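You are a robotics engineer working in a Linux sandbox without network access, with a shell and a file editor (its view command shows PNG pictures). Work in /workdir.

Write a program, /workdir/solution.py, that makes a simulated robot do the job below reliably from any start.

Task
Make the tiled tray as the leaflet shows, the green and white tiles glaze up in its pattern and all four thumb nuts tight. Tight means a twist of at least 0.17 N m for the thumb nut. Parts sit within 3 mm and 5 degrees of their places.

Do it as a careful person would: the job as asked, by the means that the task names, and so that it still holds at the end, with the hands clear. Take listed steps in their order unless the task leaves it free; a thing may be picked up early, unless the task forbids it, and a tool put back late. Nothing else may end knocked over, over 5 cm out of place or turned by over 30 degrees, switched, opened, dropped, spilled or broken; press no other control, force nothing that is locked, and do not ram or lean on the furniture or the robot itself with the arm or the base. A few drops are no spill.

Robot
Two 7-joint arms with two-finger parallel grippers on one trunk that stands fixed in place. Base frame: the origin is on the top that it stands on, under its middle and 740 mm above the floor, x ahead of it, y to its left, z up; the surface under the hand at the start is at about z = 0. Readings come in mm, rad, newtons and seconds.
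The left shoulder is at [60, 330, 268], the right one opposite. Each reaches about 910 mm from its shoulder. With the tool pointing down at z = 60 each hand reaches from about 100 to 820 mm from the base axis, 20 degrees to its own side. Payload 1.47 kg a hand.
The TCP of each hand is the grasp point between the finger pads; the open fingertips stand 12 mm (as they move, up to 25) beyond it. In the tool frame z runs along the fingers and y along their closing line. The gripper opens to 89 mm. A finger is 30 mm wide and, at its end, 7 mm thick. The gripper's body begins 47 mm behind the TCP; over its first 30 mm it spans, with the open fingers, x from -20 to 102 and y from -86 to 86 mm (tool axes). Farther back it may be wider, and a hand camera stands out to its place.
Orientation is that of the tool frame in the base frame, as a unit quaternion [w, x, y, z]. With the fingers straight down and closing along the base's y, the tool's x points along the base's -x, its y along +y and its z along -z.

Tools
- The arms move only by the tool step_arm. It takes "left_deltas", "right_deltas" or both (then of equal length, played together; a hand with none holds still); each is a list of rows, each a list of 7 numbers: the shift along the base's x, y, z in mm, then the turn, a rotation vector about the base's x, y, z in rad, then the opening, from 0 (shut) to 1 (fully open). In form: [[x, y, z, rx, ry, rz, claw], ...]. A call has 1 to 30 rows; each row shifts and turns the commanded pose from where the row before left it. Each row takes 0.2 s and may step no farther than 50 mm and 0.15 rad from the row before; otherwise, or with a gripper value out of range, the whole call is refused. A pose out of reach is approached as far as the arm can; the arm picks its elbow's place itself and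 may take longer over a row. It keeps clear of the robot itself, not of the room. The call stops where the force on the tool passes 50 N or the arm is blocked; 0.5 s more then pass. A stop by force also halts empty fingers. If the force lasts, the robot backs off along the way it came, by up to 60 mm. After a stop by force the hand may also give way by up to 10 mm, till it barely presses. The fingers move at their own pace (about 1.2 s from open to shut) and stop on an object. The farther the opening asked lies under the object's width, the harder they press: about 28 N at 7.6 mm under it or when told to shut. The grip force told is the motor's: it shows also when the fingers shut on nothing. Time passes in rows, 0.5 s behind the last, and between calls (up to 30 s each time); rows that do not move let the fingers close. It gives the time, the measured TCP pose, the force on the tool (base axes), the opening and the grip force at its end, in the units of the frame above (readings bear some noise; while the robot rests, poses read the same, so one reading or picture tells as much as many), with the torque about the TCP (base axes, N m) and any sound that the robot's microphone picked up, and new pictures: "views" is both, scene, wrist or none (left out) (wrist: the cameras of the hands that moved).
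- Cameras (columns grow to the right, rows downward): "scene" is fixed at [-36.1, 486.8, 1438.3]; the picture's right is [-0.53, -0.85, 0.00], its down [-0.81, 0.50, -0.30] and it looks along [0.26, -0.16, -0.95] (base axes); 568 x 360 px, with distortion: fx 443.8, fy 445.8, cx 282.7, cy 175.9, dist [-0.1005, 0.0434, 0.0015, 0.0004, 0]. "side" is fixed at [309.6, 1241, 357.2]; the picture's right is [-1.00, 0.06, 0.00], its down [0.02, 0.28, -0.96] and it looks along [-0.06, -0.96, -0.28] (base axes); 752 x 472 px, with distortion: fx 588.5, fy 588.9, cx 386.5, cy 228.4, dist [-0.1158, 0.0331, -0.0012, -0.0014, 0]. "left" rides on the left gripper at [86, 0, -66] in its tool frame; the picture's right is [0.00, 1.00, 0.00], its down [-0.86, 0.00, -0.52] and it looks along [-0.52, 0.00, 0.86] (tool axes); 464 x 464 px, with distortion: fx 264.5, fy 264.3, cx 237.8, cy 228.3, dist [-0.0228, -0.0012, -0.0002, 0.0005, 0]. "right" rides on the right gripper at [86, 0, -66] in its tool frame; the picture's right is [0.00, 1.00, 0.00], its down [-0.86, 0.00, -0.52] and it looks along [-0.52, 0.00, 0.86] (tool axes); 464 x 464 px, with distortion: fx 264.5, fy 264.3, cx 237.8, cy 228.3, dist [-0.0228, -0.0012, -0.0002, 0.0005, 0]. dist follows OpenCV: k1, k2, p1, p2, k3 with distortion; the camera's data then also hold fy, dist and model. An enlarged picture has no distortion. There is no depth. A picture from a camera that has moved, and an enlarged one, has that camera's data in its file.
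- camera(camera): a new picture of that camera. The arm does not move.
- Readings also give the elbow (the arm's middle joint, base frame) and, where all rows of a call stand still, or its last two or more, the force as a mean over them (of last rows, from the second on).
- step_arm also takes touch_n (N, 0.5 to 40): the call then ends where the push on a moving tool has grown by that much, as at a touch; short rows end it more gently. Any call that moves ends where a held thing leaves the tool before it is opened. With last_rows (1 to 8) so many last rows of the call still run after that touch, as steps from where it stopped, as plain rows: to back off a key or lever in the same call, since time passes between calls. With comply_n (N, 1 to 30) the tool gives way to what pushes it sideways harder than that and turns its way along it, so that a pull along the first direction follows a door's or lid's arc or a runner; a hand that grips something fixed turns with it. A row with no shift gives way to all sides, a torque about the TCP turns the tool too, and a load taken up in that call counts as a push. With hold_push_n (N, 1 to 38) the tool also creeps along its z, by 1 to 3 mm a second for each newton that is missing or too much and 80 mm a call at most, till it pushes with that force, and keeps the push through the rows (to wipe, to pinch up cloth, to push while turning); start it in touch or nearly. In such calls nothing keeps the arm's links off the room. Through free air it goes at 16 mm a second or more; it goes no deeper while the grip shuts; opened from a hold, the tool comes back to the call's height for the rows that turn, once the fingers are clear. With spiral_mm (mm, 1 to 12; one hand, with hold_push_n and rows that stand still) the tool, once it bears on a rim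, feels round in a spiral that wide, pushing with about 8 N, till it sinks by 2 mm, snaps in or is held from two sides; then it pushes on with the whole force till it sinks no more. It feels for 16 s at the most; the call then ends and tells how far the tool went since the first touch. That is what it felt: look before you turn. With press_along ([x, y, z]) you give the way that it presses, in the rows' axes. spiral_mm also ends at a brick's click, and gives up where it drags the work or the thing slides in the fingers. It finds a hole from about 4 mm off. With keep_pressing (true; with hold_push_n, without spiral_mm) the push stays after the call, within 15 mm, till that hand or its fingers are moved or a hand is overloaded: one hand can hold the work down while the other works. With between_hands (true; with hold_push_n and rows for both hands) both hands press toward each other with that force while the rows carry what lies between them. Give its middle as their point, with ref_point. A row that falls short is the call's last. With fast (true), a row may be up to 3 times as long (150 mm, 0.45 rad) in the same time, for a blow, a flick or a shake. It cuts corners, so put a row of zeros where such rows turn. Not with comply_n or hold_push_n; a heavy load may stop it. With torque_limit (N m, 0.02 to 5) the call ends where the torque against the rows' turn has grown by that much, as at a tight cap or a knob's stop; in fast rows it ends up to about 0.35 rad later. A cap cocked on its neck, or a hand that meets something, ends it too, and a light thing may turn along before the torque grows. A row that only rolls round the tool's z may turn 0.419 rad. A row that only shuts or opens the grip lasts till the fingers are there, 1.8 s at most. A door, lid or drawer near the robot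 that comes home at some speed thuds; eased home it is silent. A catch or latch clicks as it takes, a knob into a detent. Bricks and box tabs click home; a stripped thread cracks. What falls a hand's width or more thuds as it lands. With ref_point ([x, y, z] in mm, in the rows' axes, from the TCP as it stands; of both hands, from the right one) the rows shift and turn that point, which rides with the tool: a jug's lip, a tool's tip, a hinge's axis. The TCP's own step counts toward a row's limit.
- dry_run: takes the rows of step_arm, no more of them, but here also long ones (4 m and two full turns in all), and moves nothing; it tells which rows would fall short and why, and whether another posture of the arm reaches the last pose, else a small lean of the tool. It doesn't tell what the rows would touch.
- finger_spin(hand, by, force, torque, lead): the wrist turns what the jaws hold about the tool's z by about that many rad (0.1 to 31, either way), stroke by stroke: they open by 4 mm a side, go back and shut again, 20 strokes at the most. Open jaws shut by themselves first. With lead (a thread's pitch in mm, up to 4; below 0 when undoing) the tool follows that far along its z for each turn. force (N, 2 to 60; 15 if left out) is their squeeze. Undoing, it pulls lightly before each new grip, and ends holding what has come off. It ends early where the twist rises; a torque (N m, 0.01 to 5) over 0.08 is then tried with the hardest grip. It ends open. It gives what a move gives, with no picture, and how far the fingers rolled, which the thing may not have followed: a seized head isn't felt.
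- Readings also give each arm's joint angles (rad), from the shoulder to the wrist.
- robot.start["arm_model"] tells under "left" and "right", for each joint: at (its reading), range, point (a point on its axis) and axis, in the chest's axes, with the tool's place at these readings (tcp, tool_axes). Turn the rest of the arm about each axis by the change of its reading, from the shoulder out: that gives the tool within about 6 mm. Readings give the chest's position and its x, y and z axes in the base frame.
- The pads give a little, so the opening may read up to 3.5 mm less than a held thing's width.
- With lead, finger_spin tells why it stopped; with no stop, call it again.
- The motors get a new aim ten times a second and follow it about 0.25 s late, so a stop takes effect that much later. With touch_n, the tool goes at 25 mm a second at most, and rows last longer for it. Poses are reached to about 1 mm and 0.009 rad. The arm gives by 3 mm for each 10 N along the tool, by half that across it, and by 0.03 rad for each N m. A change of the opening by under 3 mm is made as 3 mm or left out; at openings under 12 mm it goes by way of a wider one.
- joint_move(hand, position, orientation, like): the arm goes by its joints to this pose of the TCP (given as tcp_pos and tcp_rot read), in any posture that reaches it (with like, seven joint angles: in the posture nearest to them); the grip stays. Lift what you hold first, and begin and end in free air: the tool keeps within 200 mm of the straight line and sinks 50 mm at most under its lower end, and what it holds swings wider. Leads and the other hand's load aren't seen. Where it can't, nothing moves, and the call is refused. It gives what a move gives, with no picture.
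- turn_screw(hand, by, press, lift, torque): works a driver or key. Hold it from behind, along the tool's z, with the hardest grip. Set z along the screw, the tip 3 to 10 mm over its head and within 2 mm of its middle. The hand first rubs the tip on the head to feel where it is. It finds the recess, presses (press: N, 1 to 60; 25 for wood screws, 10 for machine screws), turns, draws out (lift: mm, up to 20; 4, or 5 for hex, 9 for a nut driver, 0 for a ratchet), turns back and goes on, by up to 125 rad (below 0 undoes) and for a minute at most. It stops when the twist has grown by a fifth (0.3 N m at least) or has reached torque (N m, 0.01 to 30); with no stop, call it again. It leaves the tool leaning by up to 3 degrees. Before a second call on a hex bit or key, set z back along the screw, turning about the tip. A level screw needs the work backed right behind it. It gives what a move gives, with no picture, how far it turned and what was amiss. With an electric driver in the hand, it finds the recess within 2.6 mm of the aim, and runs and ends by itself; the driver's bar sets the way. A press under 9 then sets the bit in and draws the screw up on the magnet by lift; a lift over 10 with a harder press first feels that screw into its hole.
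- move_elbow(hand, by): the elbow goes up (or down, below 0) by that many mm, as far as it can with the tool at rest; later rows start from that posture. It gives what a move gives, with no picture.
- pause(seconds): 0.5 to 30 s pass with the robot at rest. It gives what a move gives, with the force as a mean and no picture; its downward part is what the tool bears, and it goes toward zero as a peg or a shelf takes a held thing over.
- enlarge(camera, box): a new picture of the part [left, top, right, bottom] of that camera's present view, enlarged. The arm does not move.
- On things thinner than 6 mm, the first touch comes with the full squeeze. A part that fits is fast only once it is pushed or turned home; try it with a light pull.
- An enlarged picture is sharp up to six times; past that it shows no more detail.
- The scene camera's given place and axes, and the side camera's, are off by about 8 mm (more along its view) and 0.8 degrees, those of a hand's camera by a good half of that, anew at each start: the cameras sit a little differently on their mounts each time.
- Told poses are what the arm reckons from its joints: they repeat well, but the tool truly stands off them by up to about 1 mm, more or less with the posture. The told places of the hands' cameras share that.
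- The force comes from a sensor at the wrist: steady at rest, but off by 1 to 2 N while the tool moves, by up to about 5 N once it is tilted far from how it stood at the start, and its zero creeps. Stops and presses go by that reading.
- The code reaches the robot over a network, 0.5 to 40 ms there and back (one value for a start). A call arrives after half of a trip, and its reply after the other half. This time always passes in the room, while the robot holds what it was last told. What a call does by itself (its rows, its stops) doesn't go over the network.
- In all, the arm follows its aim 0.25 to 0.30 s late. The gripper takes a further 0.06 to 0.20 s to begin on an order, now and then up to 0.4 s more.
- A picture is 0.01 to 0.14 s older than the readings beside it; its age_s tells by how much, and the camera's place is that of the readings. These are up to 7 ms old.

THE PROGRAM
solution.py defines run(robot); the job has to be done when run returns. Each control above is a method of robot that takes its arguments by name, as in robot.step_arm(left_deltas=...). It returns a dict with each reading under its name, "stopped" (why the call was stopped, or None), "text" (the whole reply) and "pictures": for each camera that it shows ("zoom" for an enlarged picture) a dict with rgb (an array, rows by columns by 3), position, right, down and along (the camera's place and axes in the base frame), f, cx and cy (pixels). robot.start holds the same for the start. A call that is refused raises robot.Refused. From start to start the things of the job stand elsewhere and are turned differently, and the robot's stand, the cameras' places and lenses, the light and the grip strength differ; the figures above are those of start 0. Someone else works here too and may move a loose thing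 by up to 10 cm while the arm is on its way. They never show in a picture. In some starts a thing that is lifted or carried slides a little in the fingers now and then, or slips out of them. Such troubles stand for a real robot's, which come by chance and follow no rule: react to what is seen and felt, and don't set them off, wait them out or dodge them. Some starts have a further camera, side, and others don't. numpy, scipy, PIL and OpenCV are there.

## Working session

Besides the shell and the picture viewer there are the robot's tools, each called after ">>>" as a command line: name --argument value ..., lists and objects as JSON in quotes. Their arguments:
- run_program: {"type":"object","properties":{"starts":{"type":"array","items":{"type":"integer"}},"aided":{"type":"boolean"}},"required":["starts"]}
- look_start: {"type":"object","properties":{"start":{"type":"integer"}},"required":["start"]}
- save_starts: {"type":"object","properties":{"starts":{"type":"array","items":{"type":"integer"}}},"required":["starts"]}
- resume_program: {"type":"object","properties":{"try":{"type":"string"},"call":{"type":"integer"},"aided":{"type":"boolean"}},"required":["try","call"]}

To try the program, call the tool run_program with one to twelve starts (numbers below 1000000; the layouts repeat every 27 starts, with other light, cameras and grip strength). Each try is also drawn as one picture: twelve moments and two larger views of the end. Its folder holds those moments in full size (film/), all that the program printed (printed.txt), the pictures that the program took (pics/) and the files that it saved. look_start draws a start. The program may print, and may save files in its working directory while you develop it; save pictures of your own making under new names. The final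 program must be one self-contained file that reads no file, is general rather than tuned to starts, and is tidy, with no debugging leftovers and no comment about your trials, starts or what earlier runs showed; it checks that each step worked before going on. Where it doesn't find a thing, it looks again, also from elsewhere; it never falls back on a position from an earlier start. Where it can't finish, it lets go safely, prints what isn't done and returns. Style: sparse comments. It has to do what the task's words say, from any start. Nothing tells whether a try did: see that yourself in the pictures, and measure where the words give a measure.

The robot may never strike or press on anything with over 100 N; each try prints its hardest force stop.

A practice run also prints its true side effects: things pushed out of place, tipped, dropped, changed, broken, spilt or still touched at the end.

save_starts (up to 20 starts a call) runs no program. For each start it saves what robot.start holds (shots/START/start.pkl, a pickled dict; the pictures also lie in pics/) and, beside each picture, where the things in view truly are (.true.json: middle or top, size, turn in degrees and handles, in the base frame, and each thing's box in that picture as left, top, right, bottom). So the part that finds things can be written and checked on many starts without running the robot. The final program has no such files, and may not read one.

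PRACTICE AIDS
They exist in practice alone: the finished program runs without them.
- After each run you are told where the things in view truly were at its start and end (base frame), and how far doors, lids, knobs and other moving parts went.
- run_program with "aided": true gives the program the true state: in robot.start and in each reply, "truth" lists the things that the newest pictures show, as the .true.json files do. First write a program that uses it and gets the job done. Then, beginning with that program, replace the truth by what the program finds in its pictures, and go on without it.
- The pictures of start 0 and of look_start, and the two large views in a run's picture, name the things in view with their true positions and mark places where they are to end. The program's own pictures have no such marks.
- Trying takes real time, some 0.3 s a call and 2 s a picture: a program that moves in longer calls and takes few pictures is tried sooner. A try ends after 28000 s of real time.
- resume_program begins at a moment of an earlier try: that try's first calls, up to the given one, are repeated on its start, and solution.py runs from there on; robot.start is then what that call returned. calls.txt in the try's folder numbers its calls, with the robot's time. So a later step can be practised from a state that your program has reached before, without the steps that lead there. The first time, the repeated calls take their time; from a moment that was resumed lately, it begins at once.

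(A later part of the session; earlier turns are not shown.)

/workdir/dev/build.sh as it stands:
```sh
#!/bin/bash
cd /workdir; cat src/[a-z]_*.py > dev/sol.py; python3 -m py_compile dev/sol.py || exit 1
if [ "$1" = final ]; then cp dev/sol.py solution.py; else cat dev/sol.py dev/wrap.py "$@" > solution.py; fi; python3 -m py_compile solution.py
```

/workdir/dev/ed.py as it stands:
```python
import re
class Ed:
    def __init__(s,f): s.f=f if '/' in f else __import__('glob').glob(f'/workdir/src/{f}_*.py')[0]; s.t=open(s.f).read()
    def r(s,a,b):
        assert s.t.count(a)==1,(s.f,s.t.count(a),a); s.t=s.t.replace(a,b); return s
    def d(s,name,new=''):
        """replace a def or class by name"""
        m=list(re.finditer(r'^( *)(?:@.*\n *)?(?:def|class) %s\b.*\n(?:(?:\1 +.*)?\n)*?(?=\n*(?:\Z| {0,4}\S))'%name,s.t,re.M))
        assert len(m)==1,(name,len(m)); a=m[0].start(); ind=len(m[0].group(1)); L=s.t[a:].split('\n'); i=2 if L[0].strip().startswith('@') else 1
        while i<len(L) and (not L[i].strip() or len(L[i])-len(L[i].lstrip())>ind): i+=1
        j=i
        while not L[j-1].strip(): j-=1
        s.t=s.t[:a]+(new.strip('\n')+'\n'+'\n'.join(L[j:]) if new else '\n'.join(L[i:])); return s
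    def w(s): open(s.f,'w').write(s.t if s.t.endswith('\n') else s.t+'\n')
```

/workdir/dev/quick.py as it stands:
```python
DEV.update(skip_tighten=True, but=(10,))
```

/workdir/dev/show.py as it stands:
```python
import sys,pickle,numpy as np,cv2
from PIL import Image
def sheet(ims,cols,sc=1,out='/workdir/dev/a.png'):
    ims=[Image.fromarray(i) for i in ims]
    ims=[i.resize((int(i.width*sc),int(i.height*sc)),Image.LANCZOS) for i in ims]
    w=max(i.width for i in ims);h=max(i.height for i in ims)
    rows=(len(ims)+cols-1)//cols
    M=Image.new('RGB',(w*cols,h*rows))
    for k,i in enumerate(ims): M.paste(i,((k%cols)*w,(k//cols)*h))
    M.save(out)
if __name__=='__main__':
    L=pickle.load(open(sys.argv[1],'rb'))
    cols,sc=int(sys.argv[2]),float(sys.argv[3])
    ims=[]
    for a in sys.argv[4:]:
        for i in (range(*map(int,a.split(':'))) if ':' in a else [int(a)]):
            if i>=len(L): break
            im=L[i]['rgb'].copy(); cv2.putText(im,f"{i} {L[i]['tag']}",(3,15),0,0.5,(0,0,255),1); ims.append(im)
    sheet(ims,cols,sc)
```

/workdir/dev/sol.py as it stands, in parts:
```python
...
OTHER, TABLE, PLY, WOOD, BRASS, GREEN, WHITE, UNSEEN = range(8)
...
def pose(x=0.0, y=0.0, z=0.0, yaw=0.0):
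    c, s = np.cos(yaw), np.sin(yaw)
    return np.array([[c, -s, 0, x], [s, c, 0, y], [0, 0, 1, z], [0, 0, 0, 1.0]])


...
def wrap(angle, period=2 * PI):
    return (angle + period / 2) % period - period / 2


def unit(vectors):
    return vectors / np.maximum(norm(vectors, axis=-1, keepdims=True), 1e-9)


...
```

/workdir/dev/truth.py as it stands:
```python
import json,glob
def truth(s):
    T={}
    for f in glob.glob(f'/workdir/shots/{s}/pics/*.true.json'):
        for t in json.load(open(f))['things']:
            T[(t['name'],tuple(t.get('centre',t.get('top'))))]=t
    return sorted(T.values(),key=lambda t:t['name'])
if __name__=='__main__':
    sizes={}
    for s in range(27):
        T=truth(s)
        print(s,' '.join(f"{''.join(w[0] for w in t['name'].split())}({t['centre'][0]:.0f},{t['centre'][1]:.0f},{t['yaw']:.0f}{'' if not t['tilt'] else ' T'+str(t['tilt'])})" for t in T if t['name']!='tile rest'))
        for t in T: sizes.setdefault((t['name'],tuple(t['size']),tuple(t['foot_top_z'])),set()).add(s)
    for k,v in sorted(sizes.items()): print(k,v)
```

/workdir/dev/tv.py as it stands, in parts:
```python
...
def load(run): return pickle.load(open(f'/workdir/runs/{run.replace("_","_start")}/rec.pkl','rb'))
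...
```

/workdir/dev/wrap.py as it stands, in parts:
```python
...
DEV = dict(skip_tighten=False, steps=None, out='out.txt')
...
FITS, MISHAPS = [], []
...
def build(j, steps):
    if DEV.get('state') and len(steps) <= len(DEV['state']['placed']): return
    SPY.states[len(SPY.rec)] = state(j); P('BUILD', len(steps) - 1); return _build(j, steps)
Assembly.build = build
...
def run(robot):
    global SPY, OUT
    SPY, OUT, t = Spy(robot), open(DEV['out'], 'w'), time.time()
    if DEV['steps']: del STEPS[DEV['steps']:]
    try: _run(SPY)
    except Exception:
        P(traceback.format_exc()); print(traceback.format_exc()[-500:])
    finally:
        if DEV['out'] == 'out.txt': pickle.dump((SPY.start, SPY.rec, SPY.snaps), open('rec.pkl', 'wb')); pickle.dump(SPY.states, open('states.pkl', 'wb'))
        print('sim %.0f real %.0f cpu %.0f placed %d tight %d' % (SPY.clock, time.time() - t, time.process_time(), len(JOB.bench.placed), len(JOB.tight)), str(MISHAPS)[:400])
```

View /workdir/dev/a.png

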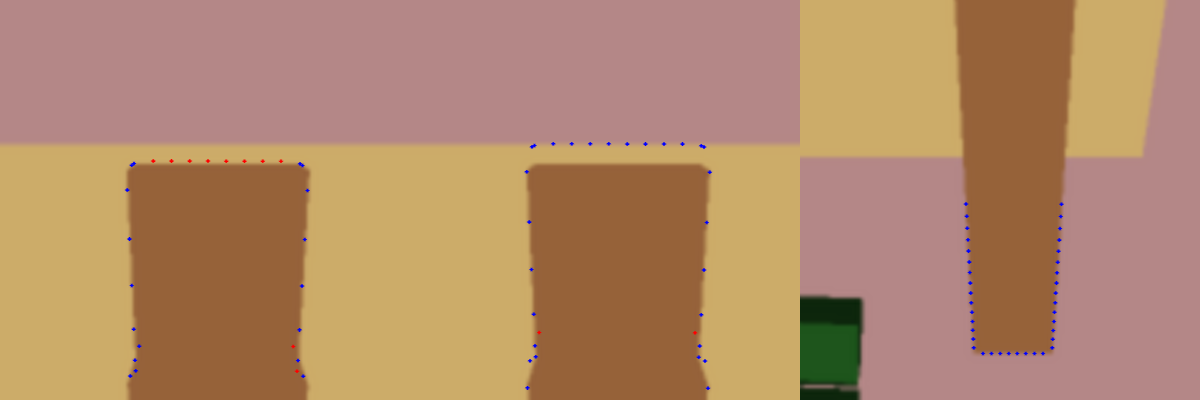

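```bash
cd /workdir && python3 - <<'E'
import sys; sys.path.insert(0,'/workdir/dev')
from ed import Ed
Ed('e').r("beside = pose(*-30 * unit(site[:2, 3])) @ site\n","beside = pose(*-30 * unit(site[:2, 3])) @ site @ pose(x=-16 * (arm.load.material == WOOD))\n").w()
E
dev/build.sh dev/quick.py && cd dev && (timeout 500 python3 fake.py 4 & timeout 500 python3 fake.py 13; wait)
```

```text
4 sim 2339 real 181 cpu 180 placed 14 tight 4 ['647:the green tile is not at the height that was expected', '844:the green tile is not at the height that was expected', '861:the green tile is not at the height that was expected', '892:the green tile is not at the height that was expected', '940:the green tile is not at the height that was expected', '971:the green tile is not at the height that was expected']
13 The tray is not finished: no green tile was found. Still to be fitted: green tile, thumb nut, thumb nut, thumb nut, thumb nut.
sim 2146 real 231 cpu 229 placed 9 tight 0 ['241:the green tile is no longer where it was', '768:the green tile is not at the height that was expected', '893:a green tile is not in its place', '935:no green tile was found', '978:no green tile was found', '1021:no green tile was found', '1069:no green tile was found', '1112:no green tile was found', '1158:no green tile was found', '1200:no green tile was found']
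```

```bash
cd /workdir && python3 - <<'E'
import sys; sys.path.insert(0,'/workdir/dev')
from ed import Ed
Ed('/workdir/dev/wrap.py').r("    SPY.states[len(SPY.rec)]","    if len(MISHAPS) > DEV.get('cap', 99): raise RuntimeError('cap')\n    SPY.states[len(SPY.rec)]").r("print(traceback.format_exc()[-500:])","print(traceback.format_exc()[-250:])").r("str(MISHAPS)[:400]","' | '.join(m.replace('the ', '') for m in MISHAPS)[:300]").w()
E
echo "DEV.update(skip_tighten=True, but=(10,), cap=6)" > dev/quick.py; dev/build.sh dev/quick.py
```

```text
(no output)
```

>>> run_program --starts '[1,4,13,2,9,10,21,25]' --aided true

```text
start 1: the program ran to its end; ended at 834 s after 460 calls; force stops 0; side effects: none; picture: runs/015_start1/film.png
truly, at the start (base frame, mm): tray board middle [400.0, 311.0, 19.0], turned -78.0 degrees; long rail middle [108.0, -84.0, 10.0], turned -98.0 degrees; short rail middle [182.0, 258.0, 10.0], turned 80.0 degrees; long rail middle [292.0, -40.0, 10.0], turned -72.0 degrees; short rail middle [649.0, -40.0, 10.0], turned -55.0 degrees; white tile middle [411.0, 639.0, 17.0], turned 6.0 degrees; white tile middle [171.0, 697.0, 17.0], turned 18.0 degrees; green tile middle [223.0, 541.0, 17.0], turned 18.0 degrees; green tile middle [197.0, 619.0, 17.0], turned 18.0 degrees; green tile middle [420.0, 557.0, 17.0], turned 6.0 degrees; green tile middle [403.0, 721.0, 17.0], turned 6.0 degrees; thumb nut middle [127.0, 188.0, 8.0], turned -170.0 degrees; thumb nut middle [493.0, 46.0, 8.0], turned 147.0 degrees; thumb nut middle [450.0, 63.0, 8.0], turned -84.0 degrees; thumb nut middle [305.0, 128.0, 8.0], turned -109.0 degrees; tile rest middle [197.0, 619.0, 6.0], turned -72.0 degrees
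truly, at the end (base frame, mm): tray board middle [373.0, 310.0, 19.0], turned -78.0 degrees; long rail middle [457.0, 328.0, 20.0], turned 102.0 degrees; short rail middle [349.0, 418.0, 20.0], turned -168.0 degrees; long rail middle [289.0, 291.0, 20.0], turned -78.0 degrees; short rail middle [396.0, 201.0, 20.0], turned -168.0 degrees; white tile middle [404.0, 289.0, 15.0], turned 12.0 degrees; white tile middle [344.0, 329.0, 15.0], turned 12.0 degrees; green tile middle [412.0, 370.0, 15.0], turned 102.0 degrees; green tile middle [334.0, 248.0, 15.0], turned -77.0 degrees; green tile middle [415.0, 240.0, 15.0], turned 13.0 degrees; green tile middle [331.0, 379.0, 15.0], turned 12.0 degrees; thumb nut middle [434.0, 436.0, 43.0], turned 179.0 degrees; thumb nut middle [312.0, 183.0, 43.0], turned 121.0 degrees; thumb nut middle [266.0, 400.0, 43.0], turned -85.0 degrees; thumb nut middle [481.0, 219.0, 38.0], turned -2.0 degrees; leaflet middle [644.0, 322.0, 133.0], turned -91.0 degrees
sim 834 real 917 cpu 49 placed 14 tight 4 296:fingers missed short rail | 302:short rail is no longer where it was

start 4: the program ran to its end; ended at 1005 s after 562 calls; force stops 0; side effects: none; picture: runs/015_start4/film.png
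truly, at the start (base frame, mm): tray board middle [285.0, 187.0, 19.0], turned -76.0 degrees; long rail middle [241.0, -120.0, 10.0], turned -92.0 degrees; short rail middle [325.0, -96.0, 10.0], turned -89.0 degrees; long rail middle [287.0, -100.0, 10.0], turned -90.0 degrees; short rail middle [386.0, -123.0, 10.0], turned -87.0 degrees; white tile middle [424.0, 508.0, 17.0], turned 11.0 degrees; white tile middle [256.0, 583.0, 17.0], turned 8.0 degrees; green tile middle [279.0, 421.0, 17.0], turned 8.0 degrees; green tile middle [268.0, 502.0, 17.0], turned 8.0 degrees; green tile middle [439.0, 427.0, 17.0], turned 11.0 degrees; green tile middle [408.0, 588.0, 17.0], turned 11.0 degrees; thumb nut middle [169.0, -30.0, 8.0], turned -165.0 degrees; thumb nut middle [460.0, -166.0, 8.0], turned -15.0 degrees; thumb nut middle [530.0, -71.0, 8.0], turned -8.0 degrees; thumb nut middle [478.0, 48.0, 8.0], turned -54.0 degrees; tile rest middle [424.0, 508.0, 6.0], turned -79.0 degrees
truly, at the end (base frame, mm): tray board middle [289.0, 105.0, 19.0], turned -79.0 degrees; long rail middle [374.0, 122.0, 20.0], turned 101.0 degrees; short rail middle [310.0, -4.0, 20.0], turned 11.0 degrees; long rail middle [204.0, 89.0, 20.0], turned 101.0 degrees; short rail middle [268.0, 215.0, 20.0], turned -169.0 degrees; white tile middle [260.0, 126.0, 15.0], turned 11.0 degrees; white tile middle [319.0, 85.0, 15.0], turned -169.0 degrees; green tile middle [328.0, 35.0, 15.0], turned 11.0 degrees; green tile middle [330.0, 165.0, 15.0], turned -79.0 degrees; green tile middle [249.0, 175.0, 15.0], turned 11.0 degrees; green tile middle [248.0, 46.0, 15.0], turned 101.0 degrees; thumb nut middle [225.0, -20.0, 43.0], turned 88.0 degrees; thumb nut middle [394.0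, 13.0, 38.0], turned 107.0 degrees; thumb nut middle [183.0, 198.0, 43.0], turned -34.0 degrees; thumb nut middle [352.0, 231.0, 43.0], turned -122.0 degrees; cactus middle [645.0, -350.0, 81.0], turned 40.0 degrees
sim 1005 real 1094 cpu 75 placed 14 tight 4 53:fingers missed long rail | 59:long rail is no longer where it was | 408:thumb nut is no longer where it was | 481:thumb nut is no longer where it was | 530:part slipped out of fingers

start 13: the program ran to its end; ended at 1097 s after 614 calls; force stops 0; side effects: none; picture: runs/015_start13/film.png
truly, at the start (base frame, mm): tray board middle [357.0, -133.0, 19.0], turned 104.0 degrees; long rail middle [199.0, -352.0, 10.0], turned 88.0 degrees; short rail middle [514.0, -534.0, 10.0], turned 90.0 degrees; long rail middle [241.0, -453.0, 10.0], turned -91.0 degrees; short rail middle [391.0, -637.0, 10.0], turned 55.0 degrees; white tile middle [428.0, 162.0, 17.0], turned 2.0 degrees; white tile middle [229.0, 247.0, 17.0], turned 4.0 degrees; green tile middle [240.0, 83.0, 17.0], turned 4.0 degrees; green tile middle [235.0, 165.0, 17.0], turned 4.0 degrees; green tile middle [431.0, 80.0, 17.0], turned 2.0 degrees; green tile middle [425.0, 244.0, 17.0], turned 2.0 degrees; thumb nut middle [519.0, -157.0, 8.0], turned -63.0 degrees; thumb nut middle [511.0, -234.0, 8.0], turned 109.0 degrees; thumb nut middle [152.0, -337.0, 8.0], turned 116.0 degrees; thumb nut middle [423.0, -345.0, 8.0], turned -17.0 degrees; leaflet middle [668.0, -146.0, 133.0], turned -88.0 degrees
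truly, at the end (base frame, mm): tray board middle [357.0, -135.0, 19.0], turned 104.0 degrees; long rail middle [441.0, -115.0, 20.0], turned 104.0 degrees; short rail middle [384.0, -244.0, 20.0], turned 14.0 degrees; long rail middle [273.0, -157.0, 20.0], turned 104.0 degrees; short rail middle [329.0, -27.0, 20.0], turned -166.0 degrees; white tile middle [326.0, -117.0, 15.0], turned -166.0 degrees; white tile middle [387.0, -154.0, 15.0], turned 14.0 degrees; green tile middle [400.0, -202.0, 15.0], turned 14.0 degrees; green tile middle [320.0, -198.0, 15.0], turned -76.0 degrees; green tile middle [314.0, -68.0, 15.0], turned 14.0 degrees; green tile middle [394.0, -74.0, 15.0], turned -76.0 degrees; thumb nut middle [519.0, -157.0, 8.0], turned -63.0 degrees; thumb nut middle [511.0, -234.0, 8.0], turned 109.0 degrees; thumb nut middle [152.0, -337.0, 8.0], turned 116.0 degrees; thumb nut middle [371.0, -366.0, 8.0], turned -112.0 degrees; leaflet middle [668.0, -146.0, 133.0], turned -88.0 degrees
", line 1425, in insist
    return action(*arguments)
  File "solution.py", line 1543, in build
    if len(MISHAPS) > DEV.get('cap', 99): raise RuntimeError('cap')
                                          ^^^^^^^^^^^^^^^^^^^^^^^^^
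RuntimeError: cap

sim 1096 real 1071 cpu 64 placed 10 tight 0 165:white tile does not go into its place | 262:white tile does not go into its place | 540:fingers missed short rail | 546:short rail is no longer where it was | 595:part slipped out of fingers | 606:thumb nut is no longer where it was | 610:thumb nut is no longer where it was

start 2: the program ran to its end; ended at 1116 s after 592 calls; force stops 0; side effects: none; picture: runs/015_start2/film.png
truly, at the start (base frame, mm): tray board middle [334.0, 306.0, 19.0], turned -139.0 degrees; long rail middle [246.0, -1.0, 10.0], turned -72.0 degrees; short rail middle [338.0, -6.0, 10.0], turned -89.0 degrees; long rail middle [71.0, 136.0, 10.0], turned -91.0 degrees; short rail middle [392.0, 9.0, 10.0], turned -91.0 degrees; white tile middle [408.0, 599.0, 17.0], turned 9.0 degrees; white tile middle [162.0, 682.0, 17.0], turned 37.0 degrees; green tile middle [260.0, 551.0, 17.0], turned 37.0 degrees; green tile middle [211.0, 616.0, 17.0], turned 37.0 degrees; green tile middle [421.0, 518.0, 17.0], turned 9.0 degrees; green tile middle [395.0, 680.0, 17.0], turned 9.0 degrees; thumb nut middle [417.0, -118.0, 8.0], turned 60.0 degrees; thumb nut middle [486.0, 83.0, 8.0], turned 53.0 degrees; thumb nut middle [531.0, 103.0, 8.0], turned 113.0 degrees; thumb nut middle [627.0, 81.0, 8.0], turned -94.0 degrees; leaflet middle [645.0, 364.0, 133.0], turned -91.0 degrees
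truly, at the end (base frame, mm): tray board middle [335.0, 248.0, 19.0], turned -140.0 degrees; long rail middle [391.0, 182.0, 20.0], turned -140.0 degrees; short rail middle [420.0, 321.0, 20.0], turned -50.0 degrees; long rail middle [280.0, 315.0, 20.0], turned 40.0 degrees; short rail middle [249.0, 177.0, 20.0], turned -50.0 degrees; white tile middle [340.0, 283.0, 15.0], turned -50.0 degrees; white tile middle [332.0, 212.0, 15.0], turned 130.0 degrees; green tile middle [294.0, 180.0, 15.0], turned -50.0 degrees; green tile middle [263.0, 255.0, 15.0], turned -140.0 degrees; green tile middle [408.0, 241.0, 15.0], turned -140.0 degrees; green tile middle [378.0, 316.0, 15.0], turned -51.0 degrees; thumb nut middle [305.0, 111.0, 43.0], turned -5.0 degrees; thumb nut middle [365.0, 386.0, 38.0], turned 171.0 degrees; thumb nut middle [475.0, 254.0, 44.0], turned 27.0 degrees; thumb nut middle [195.0, 243.0, 43.0], turned 55.0 degrees; leaflet middle [645.0, 364.0, 133.0], turned -91.0 degrees
sim 1116 real 1205 cpu 71 placed 14 tight 4 67:fingers missed long rail | 193:white tile does not go into its place

start 9: the program ran to its end; ended at 622 s after 396 calls; force stops 0; side effects: none; picture: runs/015_start9/film.png
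truly, at the start (base frame, mm): tray board middle [458.0, -159.0, 19.0], turned -1.0 degrees; long rail middle [743.0, -115.0, 10.0], turned -1.0 degrees; short rail middle [684.0, -244.0, 10.0], turned -146.0 degrees; long rail middle [778.0, -55.0, 10.0], turned 169.0 degrees; short rail middle [845.0, 33.0, 10.0], turned -172.0 degrees; white tile middle [284.0, 61.0, 17.0], turned 112.0 degrees; white tile middle [54.0, -153.0, 17.0], turned 108.0 degrees; green tile middle [210.0, -103.0, 17.0], turned 108.0 degrees; green tile middle [132.0, -128.0, 17.0], turned 108.0 degrees; green tile middle [360.0, 92.0, 17.0], turned 112.0 degrees; green tile middle [208.0, 29.0, 17.0], turned 112.0 degrees; thumb nut middle [582.0, 5.0, 8.0], turned 33.0 degrees; thumb nut middle [478.0, 29.0, 8.0], turned -30.0 degrees; thumb nut middle [822.0, 186.0, 8.0], turned -11.0 degrees; thumb nut middle [746.0, 158.0, 8.0], turned 131.0 degrees; leaflet middle [421.0, 314.0, 133.0], turned -12.0 degrees
truly, at the end (base frame, mm): tray board middle [457.0, -157.0, 19.0], turned 0.0 degrees; long rail middle [457.0, -244.0, 20.0], turned 180.0 degrees; short rail middle [569.0, -157.0, 20.0], turned -90.0 degrees; long rail middle [457.0, -71.0, 20.0], turned 180.0 degrees; short rail middle [346.0, -158.0, 20.0], turned 90.0 degrees; white tile middle [432.0, -181.0, 15.0], turned 90.0 degrees; white tile middle [482.0, -131.0, 15.0], turned 90.0 degrees; green tile middle [381.0, -183.0, 15.0], turned 89.0 degrees; green tile middle [535.0, -132.0, 15.0], turned 90.0 degrees; green tile middle [508.0, -208.0, 15.0], turned -179.0 degrees; green tile middle [407.0, -106.0, 15.0], turned 0.0 degrees; thumb nut middle [582.0, 5.0, 8.0], turned 33.0 degrees; thumb nut middle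 [478.0, 29.0, 8.0], turned -30.0 degrees; thumb nut middle [822.0, 186.0, 8.0], turned -11.0 degrees; thumb nut middle [746.0, 158.0, 8.0], turned 131.0 degrees; leaflet middle [421.0, 314.0, 133.0], turned -12.0 degrees
", line 1425, in insist
    return action(*arguments)
  File "solution.py", line 1543, in build
    if len(MISHAPS) > DEV.get('cap', 99): raise RuntimeError('cap')
                                          ^^^^^^^^^^^^^^^^^^^^^^^^^
RuntimeError: cap

sim 622 real 635 cpu 42 placed 10 tight 0 143:right hand did not get to its aim | 377:left hand did not get to its aim | 382:left hand did not get to its aim | 385:left hand did not get to its aim | 388:left hand did not get to its aim | 391:left hand did not get to its aim | 394:left hand did not get to its aim

start 10: the program ran to its end; ended at 1017 s after 558 calls; force stops 0; side effects: none; picture: runs/015_start10/film.png
truly, at the start (base frame, mm): tray board middle [275.0, 250.0, 19.0], turned -90.0 degrees; long rail middle [197.0, -60.0, 10.0], turned -89.0 degrees; short rail middle [449.0, -66.0, 10.0], turned 116.0 degrees; long rail middle [277.0, -100.0, 10.0], turned -97.0 degrees; short rail middle [78.0, 21.0, 10.0], turned 95.0 degrees; white tile middle [376.0, 537.0, 17.0], turned 21.0 degrees; white tile middle [166.0, 602.0, 17.0], turned -13.0 degrees; green tile middle [130.0, 442.0, 17.0], turned -13.0 degrees; green tile middle [148.0, 522.0, 17.0], turned -13.0 degrees; green tile middle [406.0, 461.0, 17.0], turned 21.0 degrees; green tile middle [346.0, 613.0, 17.0], turned 21.0 degrees; thumb nut middle [123.0, 257.0, 8.0], turned 96.0 degrees; thumb nut middle [412.0, 218.0, 8.0], turned -8.0 degrees; thumb nut middle [426.0, 147.0, 8.0], turned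 -9.0 degrees; thumb nut middle [372.0, 88.0, 8.0], turned -84.0 degrees; tile rest middle [148.0, 522.0, 6.0], turned -103.0 degrees
truly, at the end (base frame, mm): tray board middle [317.0, 209.0, 19.0], turned -88.0 degrees; long rail middle [231.0, 205.0, 20.0], turned -88.0 degrees; short rail middle [322.0, 98.0, 20.0], turned -178.0 degrees; long rail middle [404.0, 212.0, 20.0], turned -88.0 degrees; short rail middle [312.0, 320.0, 20.0], turned -177.0 degrees; white tile middle [291.0, 233.0, 15.0], turned -177.0 degrees; white tile middle [343.0, 184.0, 15.0], turned 3.0 degrees; green tile middle [347.0, 134.0, 15.0], turned 2.0 degrees; green tile middle [269.0, 156.0, 15.0], turned -87.0 degrees; green tile middle [289.0, 284.0, 15.0], turned 3.0 degrees; green tile middle [366.0, 262.0, 15.0], turned 92.0 degrees; thumb nut middle [399.0, 323.0, 43.0], turned -52.0 degrees; thumb nut middle [407.0, 101.0, 38.0], turned -60.0 degrees; thumb nut middle [235.0, 95.0, 43.0], turned -33.0 degrees; thumb nut middle [227.0, 317.0, 43.0], turned -161.0 degrees; leaflet middle [581.0, 332.0, 133.0], turned -88.0 degrees
sim 1017 real 1082 cpu 62 placed 14 tight 4

start 21: the program ran to its end; ended at 1275 s after 707 calls; force stops 0; side effects: none; picture: runs/015_start21/film.png
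truly, at the start (base frame, mm): tray board middle [453.0, 157.0, 19.0], turned -139.0 degrees; long rail middle [183.0, -151.0, 10.0], turned 35.0 degrees; short rail middle [178.0, -48.0, 10.0], turned -140.0 degrees; long rail middle [82.0, -53.0, 10.0], turned -136.0 degrees; short rail middle [134.0, 172.0, 10.0], turned 48.0 degrees; white tile middle [620.0, 398.0, 17.0], turned -61.0 degrees; white tile middle [519.0, 549.0, 17.0], turned -50.0 degrees; green tile middle [393.0, 443.0, 17.0], turned -50.0 degrees; green tile middle [456.0, 496.0, 17.0], turned -50.0 degrees; green tile middle [549.0, 358.0, 17.0], turned -61.0 degrees; green tile middle [692.0, 438.0, 17.0], turned -61.0 degrees; thumb nut middle [277.0, -20.0, 8.0], turned 66.0 degrees; thumb nut middle [180.0, 105.0, 8.0], turned -82.0 degrees; thumb nut middle [58.0, -171.0, 8.0], turned 140.0 degrees; thumb nut middle [317.0, 4.0, 8.0], turned 52.0 degrees; tile rest middle [456.0, 496.0, 6.0], turned -140.0 degrees
truly, at the end (base frame, mm): tray board middle [448.0, 151.0, 19.0], turned -139.0 degrees; long rail middle [505.0, 86.0, 20.0], turned 41.0 degrees; short rail middle [532.0, 224.0, 20.0], turned -49.0 degrees; long rail middle [392.0, 216.0, 20.0], turned 41.0 degrees; short rail middle [365.0, 78.0, 20.0], turned 131.0 degrees; white tile middle [451.0, 187.0, 15.0], turned -49.0 degrees; white tile middle [445.0, 115.0, 15.0], turned 132.0 degrees; green tile middle [489.0, 219.0, 15.0], turned -49.0 degrees; green tile middle [520.0, 146.0, 15.0], turned 41.0 degrees; green tile middle [377.0, 156.0, 15.0], turned -138.0 degrees; green tile middle [409.0, 81.0, 15.0], turned -48.0 degrees; thumb nut middle [421.0, 13.0, 43.0], turned 31.0 degrees; thumb nut middle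 [589.0, 159.0, 43.0], turned 28.0 degrees; thumb nut middle [308.0, 144.0, 43.0], turned -149.0 degrees; thumb nut middle [476.0, 289.0, 38.0], turned 174.0 degrees; leaflet middle [648.0, -14.0, 133.0], turned -146.0 degrees
sim 1275 real 1370 cpu 72 placed 14 tight 4 607:thumb nut slipped out of fingers | 608:part slipped out of fingers

start 25: the program ran to its end; ended at 994 s after 586 calls; force stops 0; side effects: none; picture: runs/015_start25/film.png
truly, at the start (base frame, mm): tray board middle [296.0, 253.0, 19.0], turned 7.0 degrees; long rail middle [157.0, 34.0, 10.0], turned -43.0 degrees; short rail middle [491.0, -5.0, 10.0], turned 170.0 degrees; long rail middle [287.0, 0.0, 10.0], turned -90.0 degrees; short rail middle [451.0, -192.0, 10.0], turned -179.0 degrees; white tile middle [375.0, 617.0, 17.0], turned -36.0 degrees; white tile middle [121.0, 636.0, 17.0], turned 28.0 degrees; green tile middle [199.0, 491.0, 17.0], turned 28.0 degrees; green tile middle [160.0, 563.0, 17.0], turned 28.0 degrees; green tile middle [326.0, 551.0, 17.0], turned -36.0 degrees; green tile middle [423.0, 683.0, 17.0], turned -36.0 degrees; thumb nut middle [381.0, -75.0, 8.0], turned -14.0 degrees; thumb nut middle [426.0, 114.0, 8.0], turned -95.0 degrees; thumb nut middle [513.0, -84.0, 8.0], turned -74.0 degrees; thumb nut middle [475.0, 191.0, 8.0], turned 64.0 degrees; tile rest middle [375.0, 617.0, 6.0], turned -126.0 degrees
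truly, at the end (base frame, mm): tray board middle [329.0, 133.0, 19.0], turned 3.0 degrees; long rail middle [334.0, 47.0, 20.0], turned 3.0 degrees; short rail middle [440.0, 139.0, 20.0], turned 93.0 degrees; long rail middle [323.0, 220.0, 20.0], turned 3.0 degrees; short rail middle [218.0, 127.0, 20.0], turned -86.0 degrees; white tile middle [304.0, 108.0, 15.0], turned -87.0 degrees; white tile middle [352.0, 160.0, 15.0], turned 93.0 degrees; green tile middle [403.0, 163.0, 15.0], turned -87.0 degrees; green tile middle [254.0, 105.0, 15.0], turned -87.0 degrees; green tile middle [382.0, 86.0, 15.0], turned 3.0 degrees; green tile middle [275.0, 183.0, 15.0], turned 3.0 degrees; thumb nut middle [434.0, 226.0, 38.0], turned 64.0 degrees; thumb nut middle [223.0, 41.0, 43.0], turned -125.0 degrees; thumb nut middle [445.0, 54.0, 43.0], turned -129.0 degrees; thumb nut middle [213.0, 213.0, 43.0], turned -130.0 degrees; tile rest middle [160.0, 564.0, 6.0], turned -62.0 degrees
sim 994 real 1078 cpu 61 placed 14 tight 4 507:right hand did not get to its aim | 508:right hand did not get to its aim
```

```bash
cd /workdir && cat > dev/lg <<'E'
#!/bin/bash
# lg RUN from to [extra grep -v]
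awk -v a=$2 -v b=$3 '$1>=a && $1<=b' /workdir/runs/${1/_/_start}/out.txt | grep -v "confirm.*True\|inspect\|BUILD${4:+\|$4}" | sed 's/  */ /g; s/ view//g; s/^ *\([0-9]*\) [0-9]* /\1 /; s/out of reach, approached as far as the arm can//; s/; the commanded pose.*//' | cut -c1-${W:-170}
E
chmod +x dev/lg; dev/lg 015_1 290 303; echo; dev/lg 015_4 47 60; echo; dev/lg 015_13 116 135 " go "; echo; dev/lg 015_9 140 143;  dev/lg 015_9 374 382; echo; dev/lg 015_25 503 509
```

```text
290 track -> True ['0.94/0.52/0.09'] b(375.1,311.1,0.0|-77.5) err[-0.9 0.1]0.5
290 put_in S9
290 move_aside sr(182.1,257.9,0.2|80.3) [[L (-14.0,0.0,36.4|-0.0)]]
290 pick L sr(182.1,257.9,0.2|80.3) (-40.4,0.0,33.9|-0.0 t25.8) 0 36.00
290 go L (170.1,188.0,97.1|80.3 t25.8) r180 roll-0.8 rows10 risk 0.42 max 0.42 q35 [-0.2 -0.1] elb 27
295 touch (175.3,218.0,33.9|80.3 t25.8) 0 -> 0.58 F[ 0.3 -0.5 0.1] dev[ 0.4 -0.3 -0.7] open36.5
296 MISHAP the fingers missed the short rail
296 free_hands
297 go L (386.8,294.6,170.0|125.2) r329 roll-0.8 rows9 risk 0.01 max 0.29 q35 [ 0.3 -0.1] elb 53
299 track -> True ['0.96/0.52/0.09'] b(375.3,311.1,0.0|-77.6) err[-0.7 0.1]0.4
299 put_in S9
299 move_aside sr(182.1,257.9,0.0|80.3) [[L (-14.0,0.0,36.4|-0.0)]]
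299 pick R sr(182.1,257.9,0.0|80.3) (40.4,0.0,33.9|-0.0 t25.8) 3.14 36.00
299 go R (170.1,188.0,96.9|-99.7 t25.8) r530 roll0.0 rows17 risk 0.27 max 0.27 q35 [-2.5 0.4] elb 146
299 go L (183.2,646.7,330.0|-160.2) r340 roll-0.9 rows11 risk 0.01 max 0.01 q35 [-0.2 -0.1] elb 28
302 - gone sr(182.1,257.9,0.0|-99.7) err[-48.9 84.9 0. ]0.3
302 forget sr(182.1,257.9,0.0|-99.7)
302 MISHAP the short rail is no longer where it was
302 free_hands
302 go L (388.8,296.1,170.0|132.2) r331 roll-0.7 rows11 risk 0.01 max 0.01 q35 [-0.6 -0.3] elb 128
302 go R (384.8,-229.7,330.0|-160.5) r340 roll0.0 rows14 risk 0.00 max 0.18 q35 [-0.7 0.9] elb 72

47 move_aside lr(240.1,-119.4,-0.2|88.0) [b(285.5,164.2,0.0|-76.2) b(285.5,141.7,0.0|-76.2) b(285.5,119.2,0.0|-76.2) b(285.5,96.7,0.0|-76.2)]
47 pick R lr(240.1,-119.4,-0.2|88.0) (0.0,0.0,31.4|-0.0) 3.14 36.00
47 go R (240.2,-119.4,101.2|-92.0) r277 roll0.7 rows8 risk 0.00 max 0.00 q35 [-0.5 -0.2] elb 35
52 touch (240.6,-118.9,31.4|-92.0) 0 -> -0.20 F[ 0.2 -0.2 -0.1] dev[ 0.8 0.7 -1.7] open37.2
53 MISHAP the fingers missed the long rail
53 free_hands
54 go L (283.4,166.6,170.0|84.2) r277 roll-1.0 rows13 risk 0.01 max 0.01 q35 [-0.7 -0.1] elb 32
54 go R (400.0,-330.0,330.0|-141.5) r340 roll0.7 rows9 risk 0.00 max 0.30 q35 [-0.2 -0.1] elb 23
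57 track -> True ['1.00/1.00/0.11'] b(284.5,186.6,0.0|-76.1) err[-0.5 -0.4]-0.1
57 move_aside lr(240.6,-118.9,0.0|-92.0) [b(284.5,164.1,0.0|-76.1) b(284.5,141.6,0.0|-76.1) b(284.5,119.1,0.0|-76.1) b(284.5,96.6,0.0|-76.1)]
57 pick L lr(240.6,-118.9,0.0|-92.0) (0.0,0.0,31.4|-0.0) 3.14 36.00
57 go L (240.6,-118.9,101.4|88.0) r484 roll-0.4 rows8 risk 0.00 max 0.01 q35 [-0.2 -0.1] elb 37
59 - gone lr(240.6,-118.9,0.0|88.0) err[58.6 81.1 0. ]-1.0
59 forget lr(240.6,-118.9,0.0|88.0)
59 MISHAP the long rail is no longer where it was
59 free_hands
59 go L (298.3,171.8,170.0|132.7) r286 roll-0.2 rows8 risk 0.00 max 0.01 q35 [ 0.1 -0. ] elb 7

116 touch (309.4,-119.8,35.9|13.6 t2.5) 3 -> 1.32 F[-0.4 -0.1 2. ] dev[ 0.6 -0. 3.2] open48.8
117 gauge_load L -> ['1.00/0.64/0.51'] grasp(20.8,-0.2,-23.7|-0.4 t0.5) err[-0.5 -0.3 0.1]-0.6 TILT2
120 gauge_load L -> ['0.80/0.62/1.05', '0.91/0.64/0.48'] grasp(18.4,-0.2,-25.1|-0.4 t2.7) err[-2.6 -0.5 -0.9]-0.6
120 track -> True ['0.97/0.34/0.25'] b(356.6,-135.2,0.0|-76.5) err[-1.4 -1.2]-0.5
125 touch (309.4,-120.1,35.9|13.9 t2.7) 3 -> 1.46 F[ 0. -0.3 1.8] dev[-2.8 -0.3 4.1] open48.8
126 gauge_load L -> ['1.00/0.41/1.47'] grasp(19.8,-0.2,-24.1|-0.4 t0.5) err[-1.1 -0.7 0. ]-0.2 TILT2
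126 circle 0.80
128 touch (309.4,-120.1,35.9|13.9 t2.7) 3 -> 1.24 F[-0.3 -0.8 1.3] dev[-3.1 -0.6 6. ] open48.8
129 gauge_load L -> ['1.00/0.42/1.45'] grasp(20.1,-0.2,-23.6|-0.4) err[-1.1 -0. 0.3]-0.1 TILT2
132 gauge_load L -> ['0.91/0.64/0.48'] grasp(18.4,-0.2,-24.9|-0.4 t2.9) err[-3. -0.7 -1.2]-0.6
132 track -> True ['0.98/0.33/0.25'] b(356.5,-135.0,0.0|-76.5) err[-1.5 -1. ]-0.5

143 KEY right hand  row 1 (row 1: the arm would meet the robot's body; short by 12.0 mm and 0.0 rad)
143 MISHAP the right hand did not get to its aim
143 free_hands
375 go R (457.1,-137.5,170.0|-88.9) r441 roll1.1 rows9 risk 0.01 max 2.83 q35 [0.2 0.1] elb 28
376 go L (310.0,329.9,330.0|150.3) r250 roll-0.5 rows17 risk 0.00 max 0.01 q35 [2.5 0.5] elb 82
377 STOP step_arm stopped in row 14 (left hand): the arm was blocked (forearm on something outside)
377 MISHAP the left hand did not get to its aim
377 free_hands
377 go R (476.0,-149.6,170.0|-156.4) r453 roll0.0 rows9 risk 0.00 max 3.12 q35 [0.2 0.1] elb 28
379 track -> True ['0.94/0.49/0.09'] b(457.5,-157.8,0.0|-0.0) err[ 0.5 -0.8]-0.0
379 go R (476.0,-149.6,170.0|-156.2) r453 roll0.0 rows1 risk 0.00 max 0.00 q35 [ 0.7 -0. ] elb 4
381 track -> True ['0.94/0.47/0.09'] b(457.6,-157.6,0.0|-0.0) err[ 0.6 -0.6]-0.0
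381 put_in S10
381 pick R tn(477.3,28.8,-0.1|133.6) (0.0,0.0,31.4|-0.0) 1.57 40.00
381 go R (477.3,28.8,101.3|-136.4) r550 roll0.1 rows5 risk 0.00 max 0.00 q35 [ 0.7 -0. ] elb 4
381 go L (310.0,329.9,330.0|150.7) r250 roll-0.5 rows5 risk 0.00 max 0.00 q35 [ 2.4 -0.3] elb 105
382 STOP step_arm stopped in row 2 (left hand): the arm was blocked (forearm on something outside)
382 MISHAP the left hand did not get to its aim
382 free_hands
382 go R (476.0,-149.4,170.0|-156.1) r454 roll0.0 rows1 risk 0.00 max 0.00 q35 [ 0.7 -0. ] elb 4

503 start_thread R (221.2,41.7,60.9|-55.9) -> True F[-2.6 -1.1 -1.5] open21.6
505 go R (346.2,138.0,170.0|-173.1) r549 roll-0.9 rows4 risk 0.02 max 0.02 q35 [-1.6 -0.4] elb 74
505 go L (84.2,669.1,330.0|-168.5) r340 roll-1.3 rows3 risk 0.02 max 0.02 q35 [-0.5 -0.4] elb 182
507 KEY right hand  row 4 (row 4: joint 1 at its end (1 is at the shoulder); short by 22.0 mm and 0.0 rad)
507 MISHAP the right hand did not get to its aim
507 free_hands
507 go R (331.7,155.0,170.0|-105.8) r556 roll0.2 rows9 risk 0.01 max 0.40 q35 [-1.6 -1. ] elb 234
508 KEY right hand  row 1 (row 1: joint 1 at its end (1 is at the shoulder); short by 3.0 mm and 0.087 rad)
508 MISHAP the right hand did not get to its aim
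508 free_hands
508 go R (336.7,118.4,170.0|121.3) r527 roll-2.0 rows9 risk 0.05 max 0.40 q35 [-1.6 -1. ] elb 227
```

```bash
cd /workdir; grep -h "unwind\|REFUSED" runs/015*/out.txt | cut -c1-170 | head -8; grep -c unwind runs/015*/out.txt | tr '\n' ' '; cd dev; python3 -c "
from tv import *
for run in ('015_9','015_25'):
  _,rec,snaps=load(run); n=0
  for h in ('left','right'):
    q=None
    for i,(nm,k,r) in enumerate(rec):
      if isinstance(r,dict) and h+'_joint angles' in r:
        Q=np.array(r[h+'_joint angles']); p=r[h+'_tcp_pos']
        if q is not None and abs(Q[2]-q[2])>.8 and n<14: n+=1; print(run,h[0],i+1,nm[:4],q,Q,np.round(p0),np.round(p),'%.1f'%(r['clock']-t))
        q,p0,t=Q,p,r['clock']
" | sed 's/  */ /g'
```

```text
  44   84  unwind -> None [ 1.1  0.   0.2  1.8 -0.   1.3  1.5] (177.3,-144.1,299.9|-168.6 t0.4)
 139  239   unwind -> None [ 0.3 -0.4 -0.2  2.6 -0.1  0.9  0.4] (396.6,314.7,170.3|-167.6 t0.7)
 337  606   unwind -> None [ 0.4  0.4  0.8  1.8 -0.4  1.1 -1.2] (340.5,-148.0,169.4|35.7)
 372  670   unwind -> None [ 0.8  0.3  0.3  1.8 -0.1  1.  -1.4] (343.6,-147.2,171.1|35.9)
 325  586   unwind -> None [ 0.6 -0.5 -0.2  2.7 -0.1  1.  -0.4] (346.8,231.8,170.6|129.6)
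  44   80  unwind -> None [-0.2 -0.9 -0.2  2.5 -0.1  1.5 -0.8] (261.4,-448.1,300.4|-156.1)
 198  374   unwind -> None [ 0.5 -0.  -0.1  2.2  0.   0.9  0.7] (468.2,156.7,169.4|-160.8)
 254  478   unwind -> None [ 0.6  0.  -0.1  2.2 -0.   0.9 -0.4] (463.4,134.3,169.7|132.0)
runs/015_start1/out.txt:2 runs/015_start10/out.txt:0 runs/015_start13/out.txt:2 runs/015_start2/out.txt:1 runs/015_start21/out.txt:5 runs/015_start25/out.txt:1 runs/015_start4/out.txt:1 runs/015_start9/out.txt:1 015_9 l 148 step [-0.1 -0.79 0.07 2.4 0.04 1.54 -0.68] [ 0.6 0.31 1.03 2.2 -0.38 0.81 0.61] [310. 330. 330.] [ 47. -136. 106.] 4.1
015_9 l 254 step [-0.44 -0.83 0.27 2.39 0.2 1.57 -1.03] [-0.43 -0.71 1.73 2.17 0.84 1.04 -0.44] [309. 330. 330.] [ 132. -127. 106.] 3.7
015_9 l 292 step [-1.76 -1.17 2. 1.2 1.03 1.35 0.32] [-0.87 -0.97 0.5 2.37 0.41 1.67 0.23] [ 534. -133. 78.] [309. 330. 329.] 4.3
015_9 l 344 step [-0.87 -0.97 0.5 2.37 0.41 1.67 0.23] [-2.12 -1.14 2.2 1.18 0.75 0.79 0.33] [309. 330. 330.] [746. 17. 100.] 3.8
015_9 r 64 join [ 1.86 0.65 -1.64 2.16 0.73 1.15 -0.52] [ 0.52 0.01 -0.11 2.21 -0. 0.92 0.03] [ 475. -152. 170.] [ 475. -152. 170.] 2.5
015_25 l 46 step [ 0.17 -0.57 -0.52 2.28 -0.28 1.38 -1.31] [ 0.68 -0.02 0.29 2.47 0. 0.69 -0.6 ] [358. 490. 300.] [288. -0. 101.] 11.3
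015_25 l 122 step [ 0.32 -0.34 0.29 2.55 0.12 0.93 0.2 ] [-0.04 0.06 -0.66 2.36 0.06 0.74 -1.37] [344. 127. 170.] [391. 604. 110.] 4.9
015_25 l 185 step [ 0.32 -0.36 0.26 2.57 0.12 0.93 0.56] [-0.59 -0.38 -0.76 2.71 -0.39 0.75 -0.53] [346. 137. 170.] [140. 644. 106.] 5.3
015_25 l 192 step [-0.53 -0.25 -0.84 2.74 -0.34 0.59 -0.59] [ 0.17 -0.21 0.43 2.77 0.15 0.57 2.1 ] [139. 645. 70.] [329. 159. 70.] 4.6
015_25 l 234 step [ 0.82 0.3 0.28 2.14 -0.14 0.7 0.56] [-0.55 -1. -0.53 2.36 -0.45 1.7 1.04] [ 288. -108. 78.] [ 78. 579. 330.] 6.9
015_25 l 304 step [ 0.46 -0.35 0.13 2.57 0.05 0.92 0.62] [-0.29 -0.41 -0.74 2.68 -0.45 1.05 -0.19] [346. 136. 170.] [180. 575. 108.] 5.1
015_25 l 441 step [-0.47 -0.7 -0.72 2.17 -0.44 1.54 -0.37] [ 0.67 0.32 0.24 2.02 -0.11 0.81 -0.63] [ 84. 669. 330.] [382. -74. 102.] 6.4
015_25 l 484 step [ 0.36 -0.42 0.33 2.61 0.16 0.94 -1.62] [-0.98 -0.95 -0.48 2.37 -0.38 1.66 -0.81] [314. 118. 170.] [ 3. 573. 331.] 6.4
015_25 r 485 step [ 1.13 -0.94 -0.48 2.37 -0.38 1.66 1.44] [ 2.56 -0.38 -1.95 2.24 -0.5 0.83 0.58] [ 298. -256. 330.] [440. -79. 102.] 2.3
015_25 r 510 join [ 3.04 -0.79 -1.72 1.85 -0.83 1.27 2.6 ] [ 1. 0.24 0.03 1.91 -0.02 0.99 2.05] [337. 118. 170.] [337. 118. 170.] 3.0
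```

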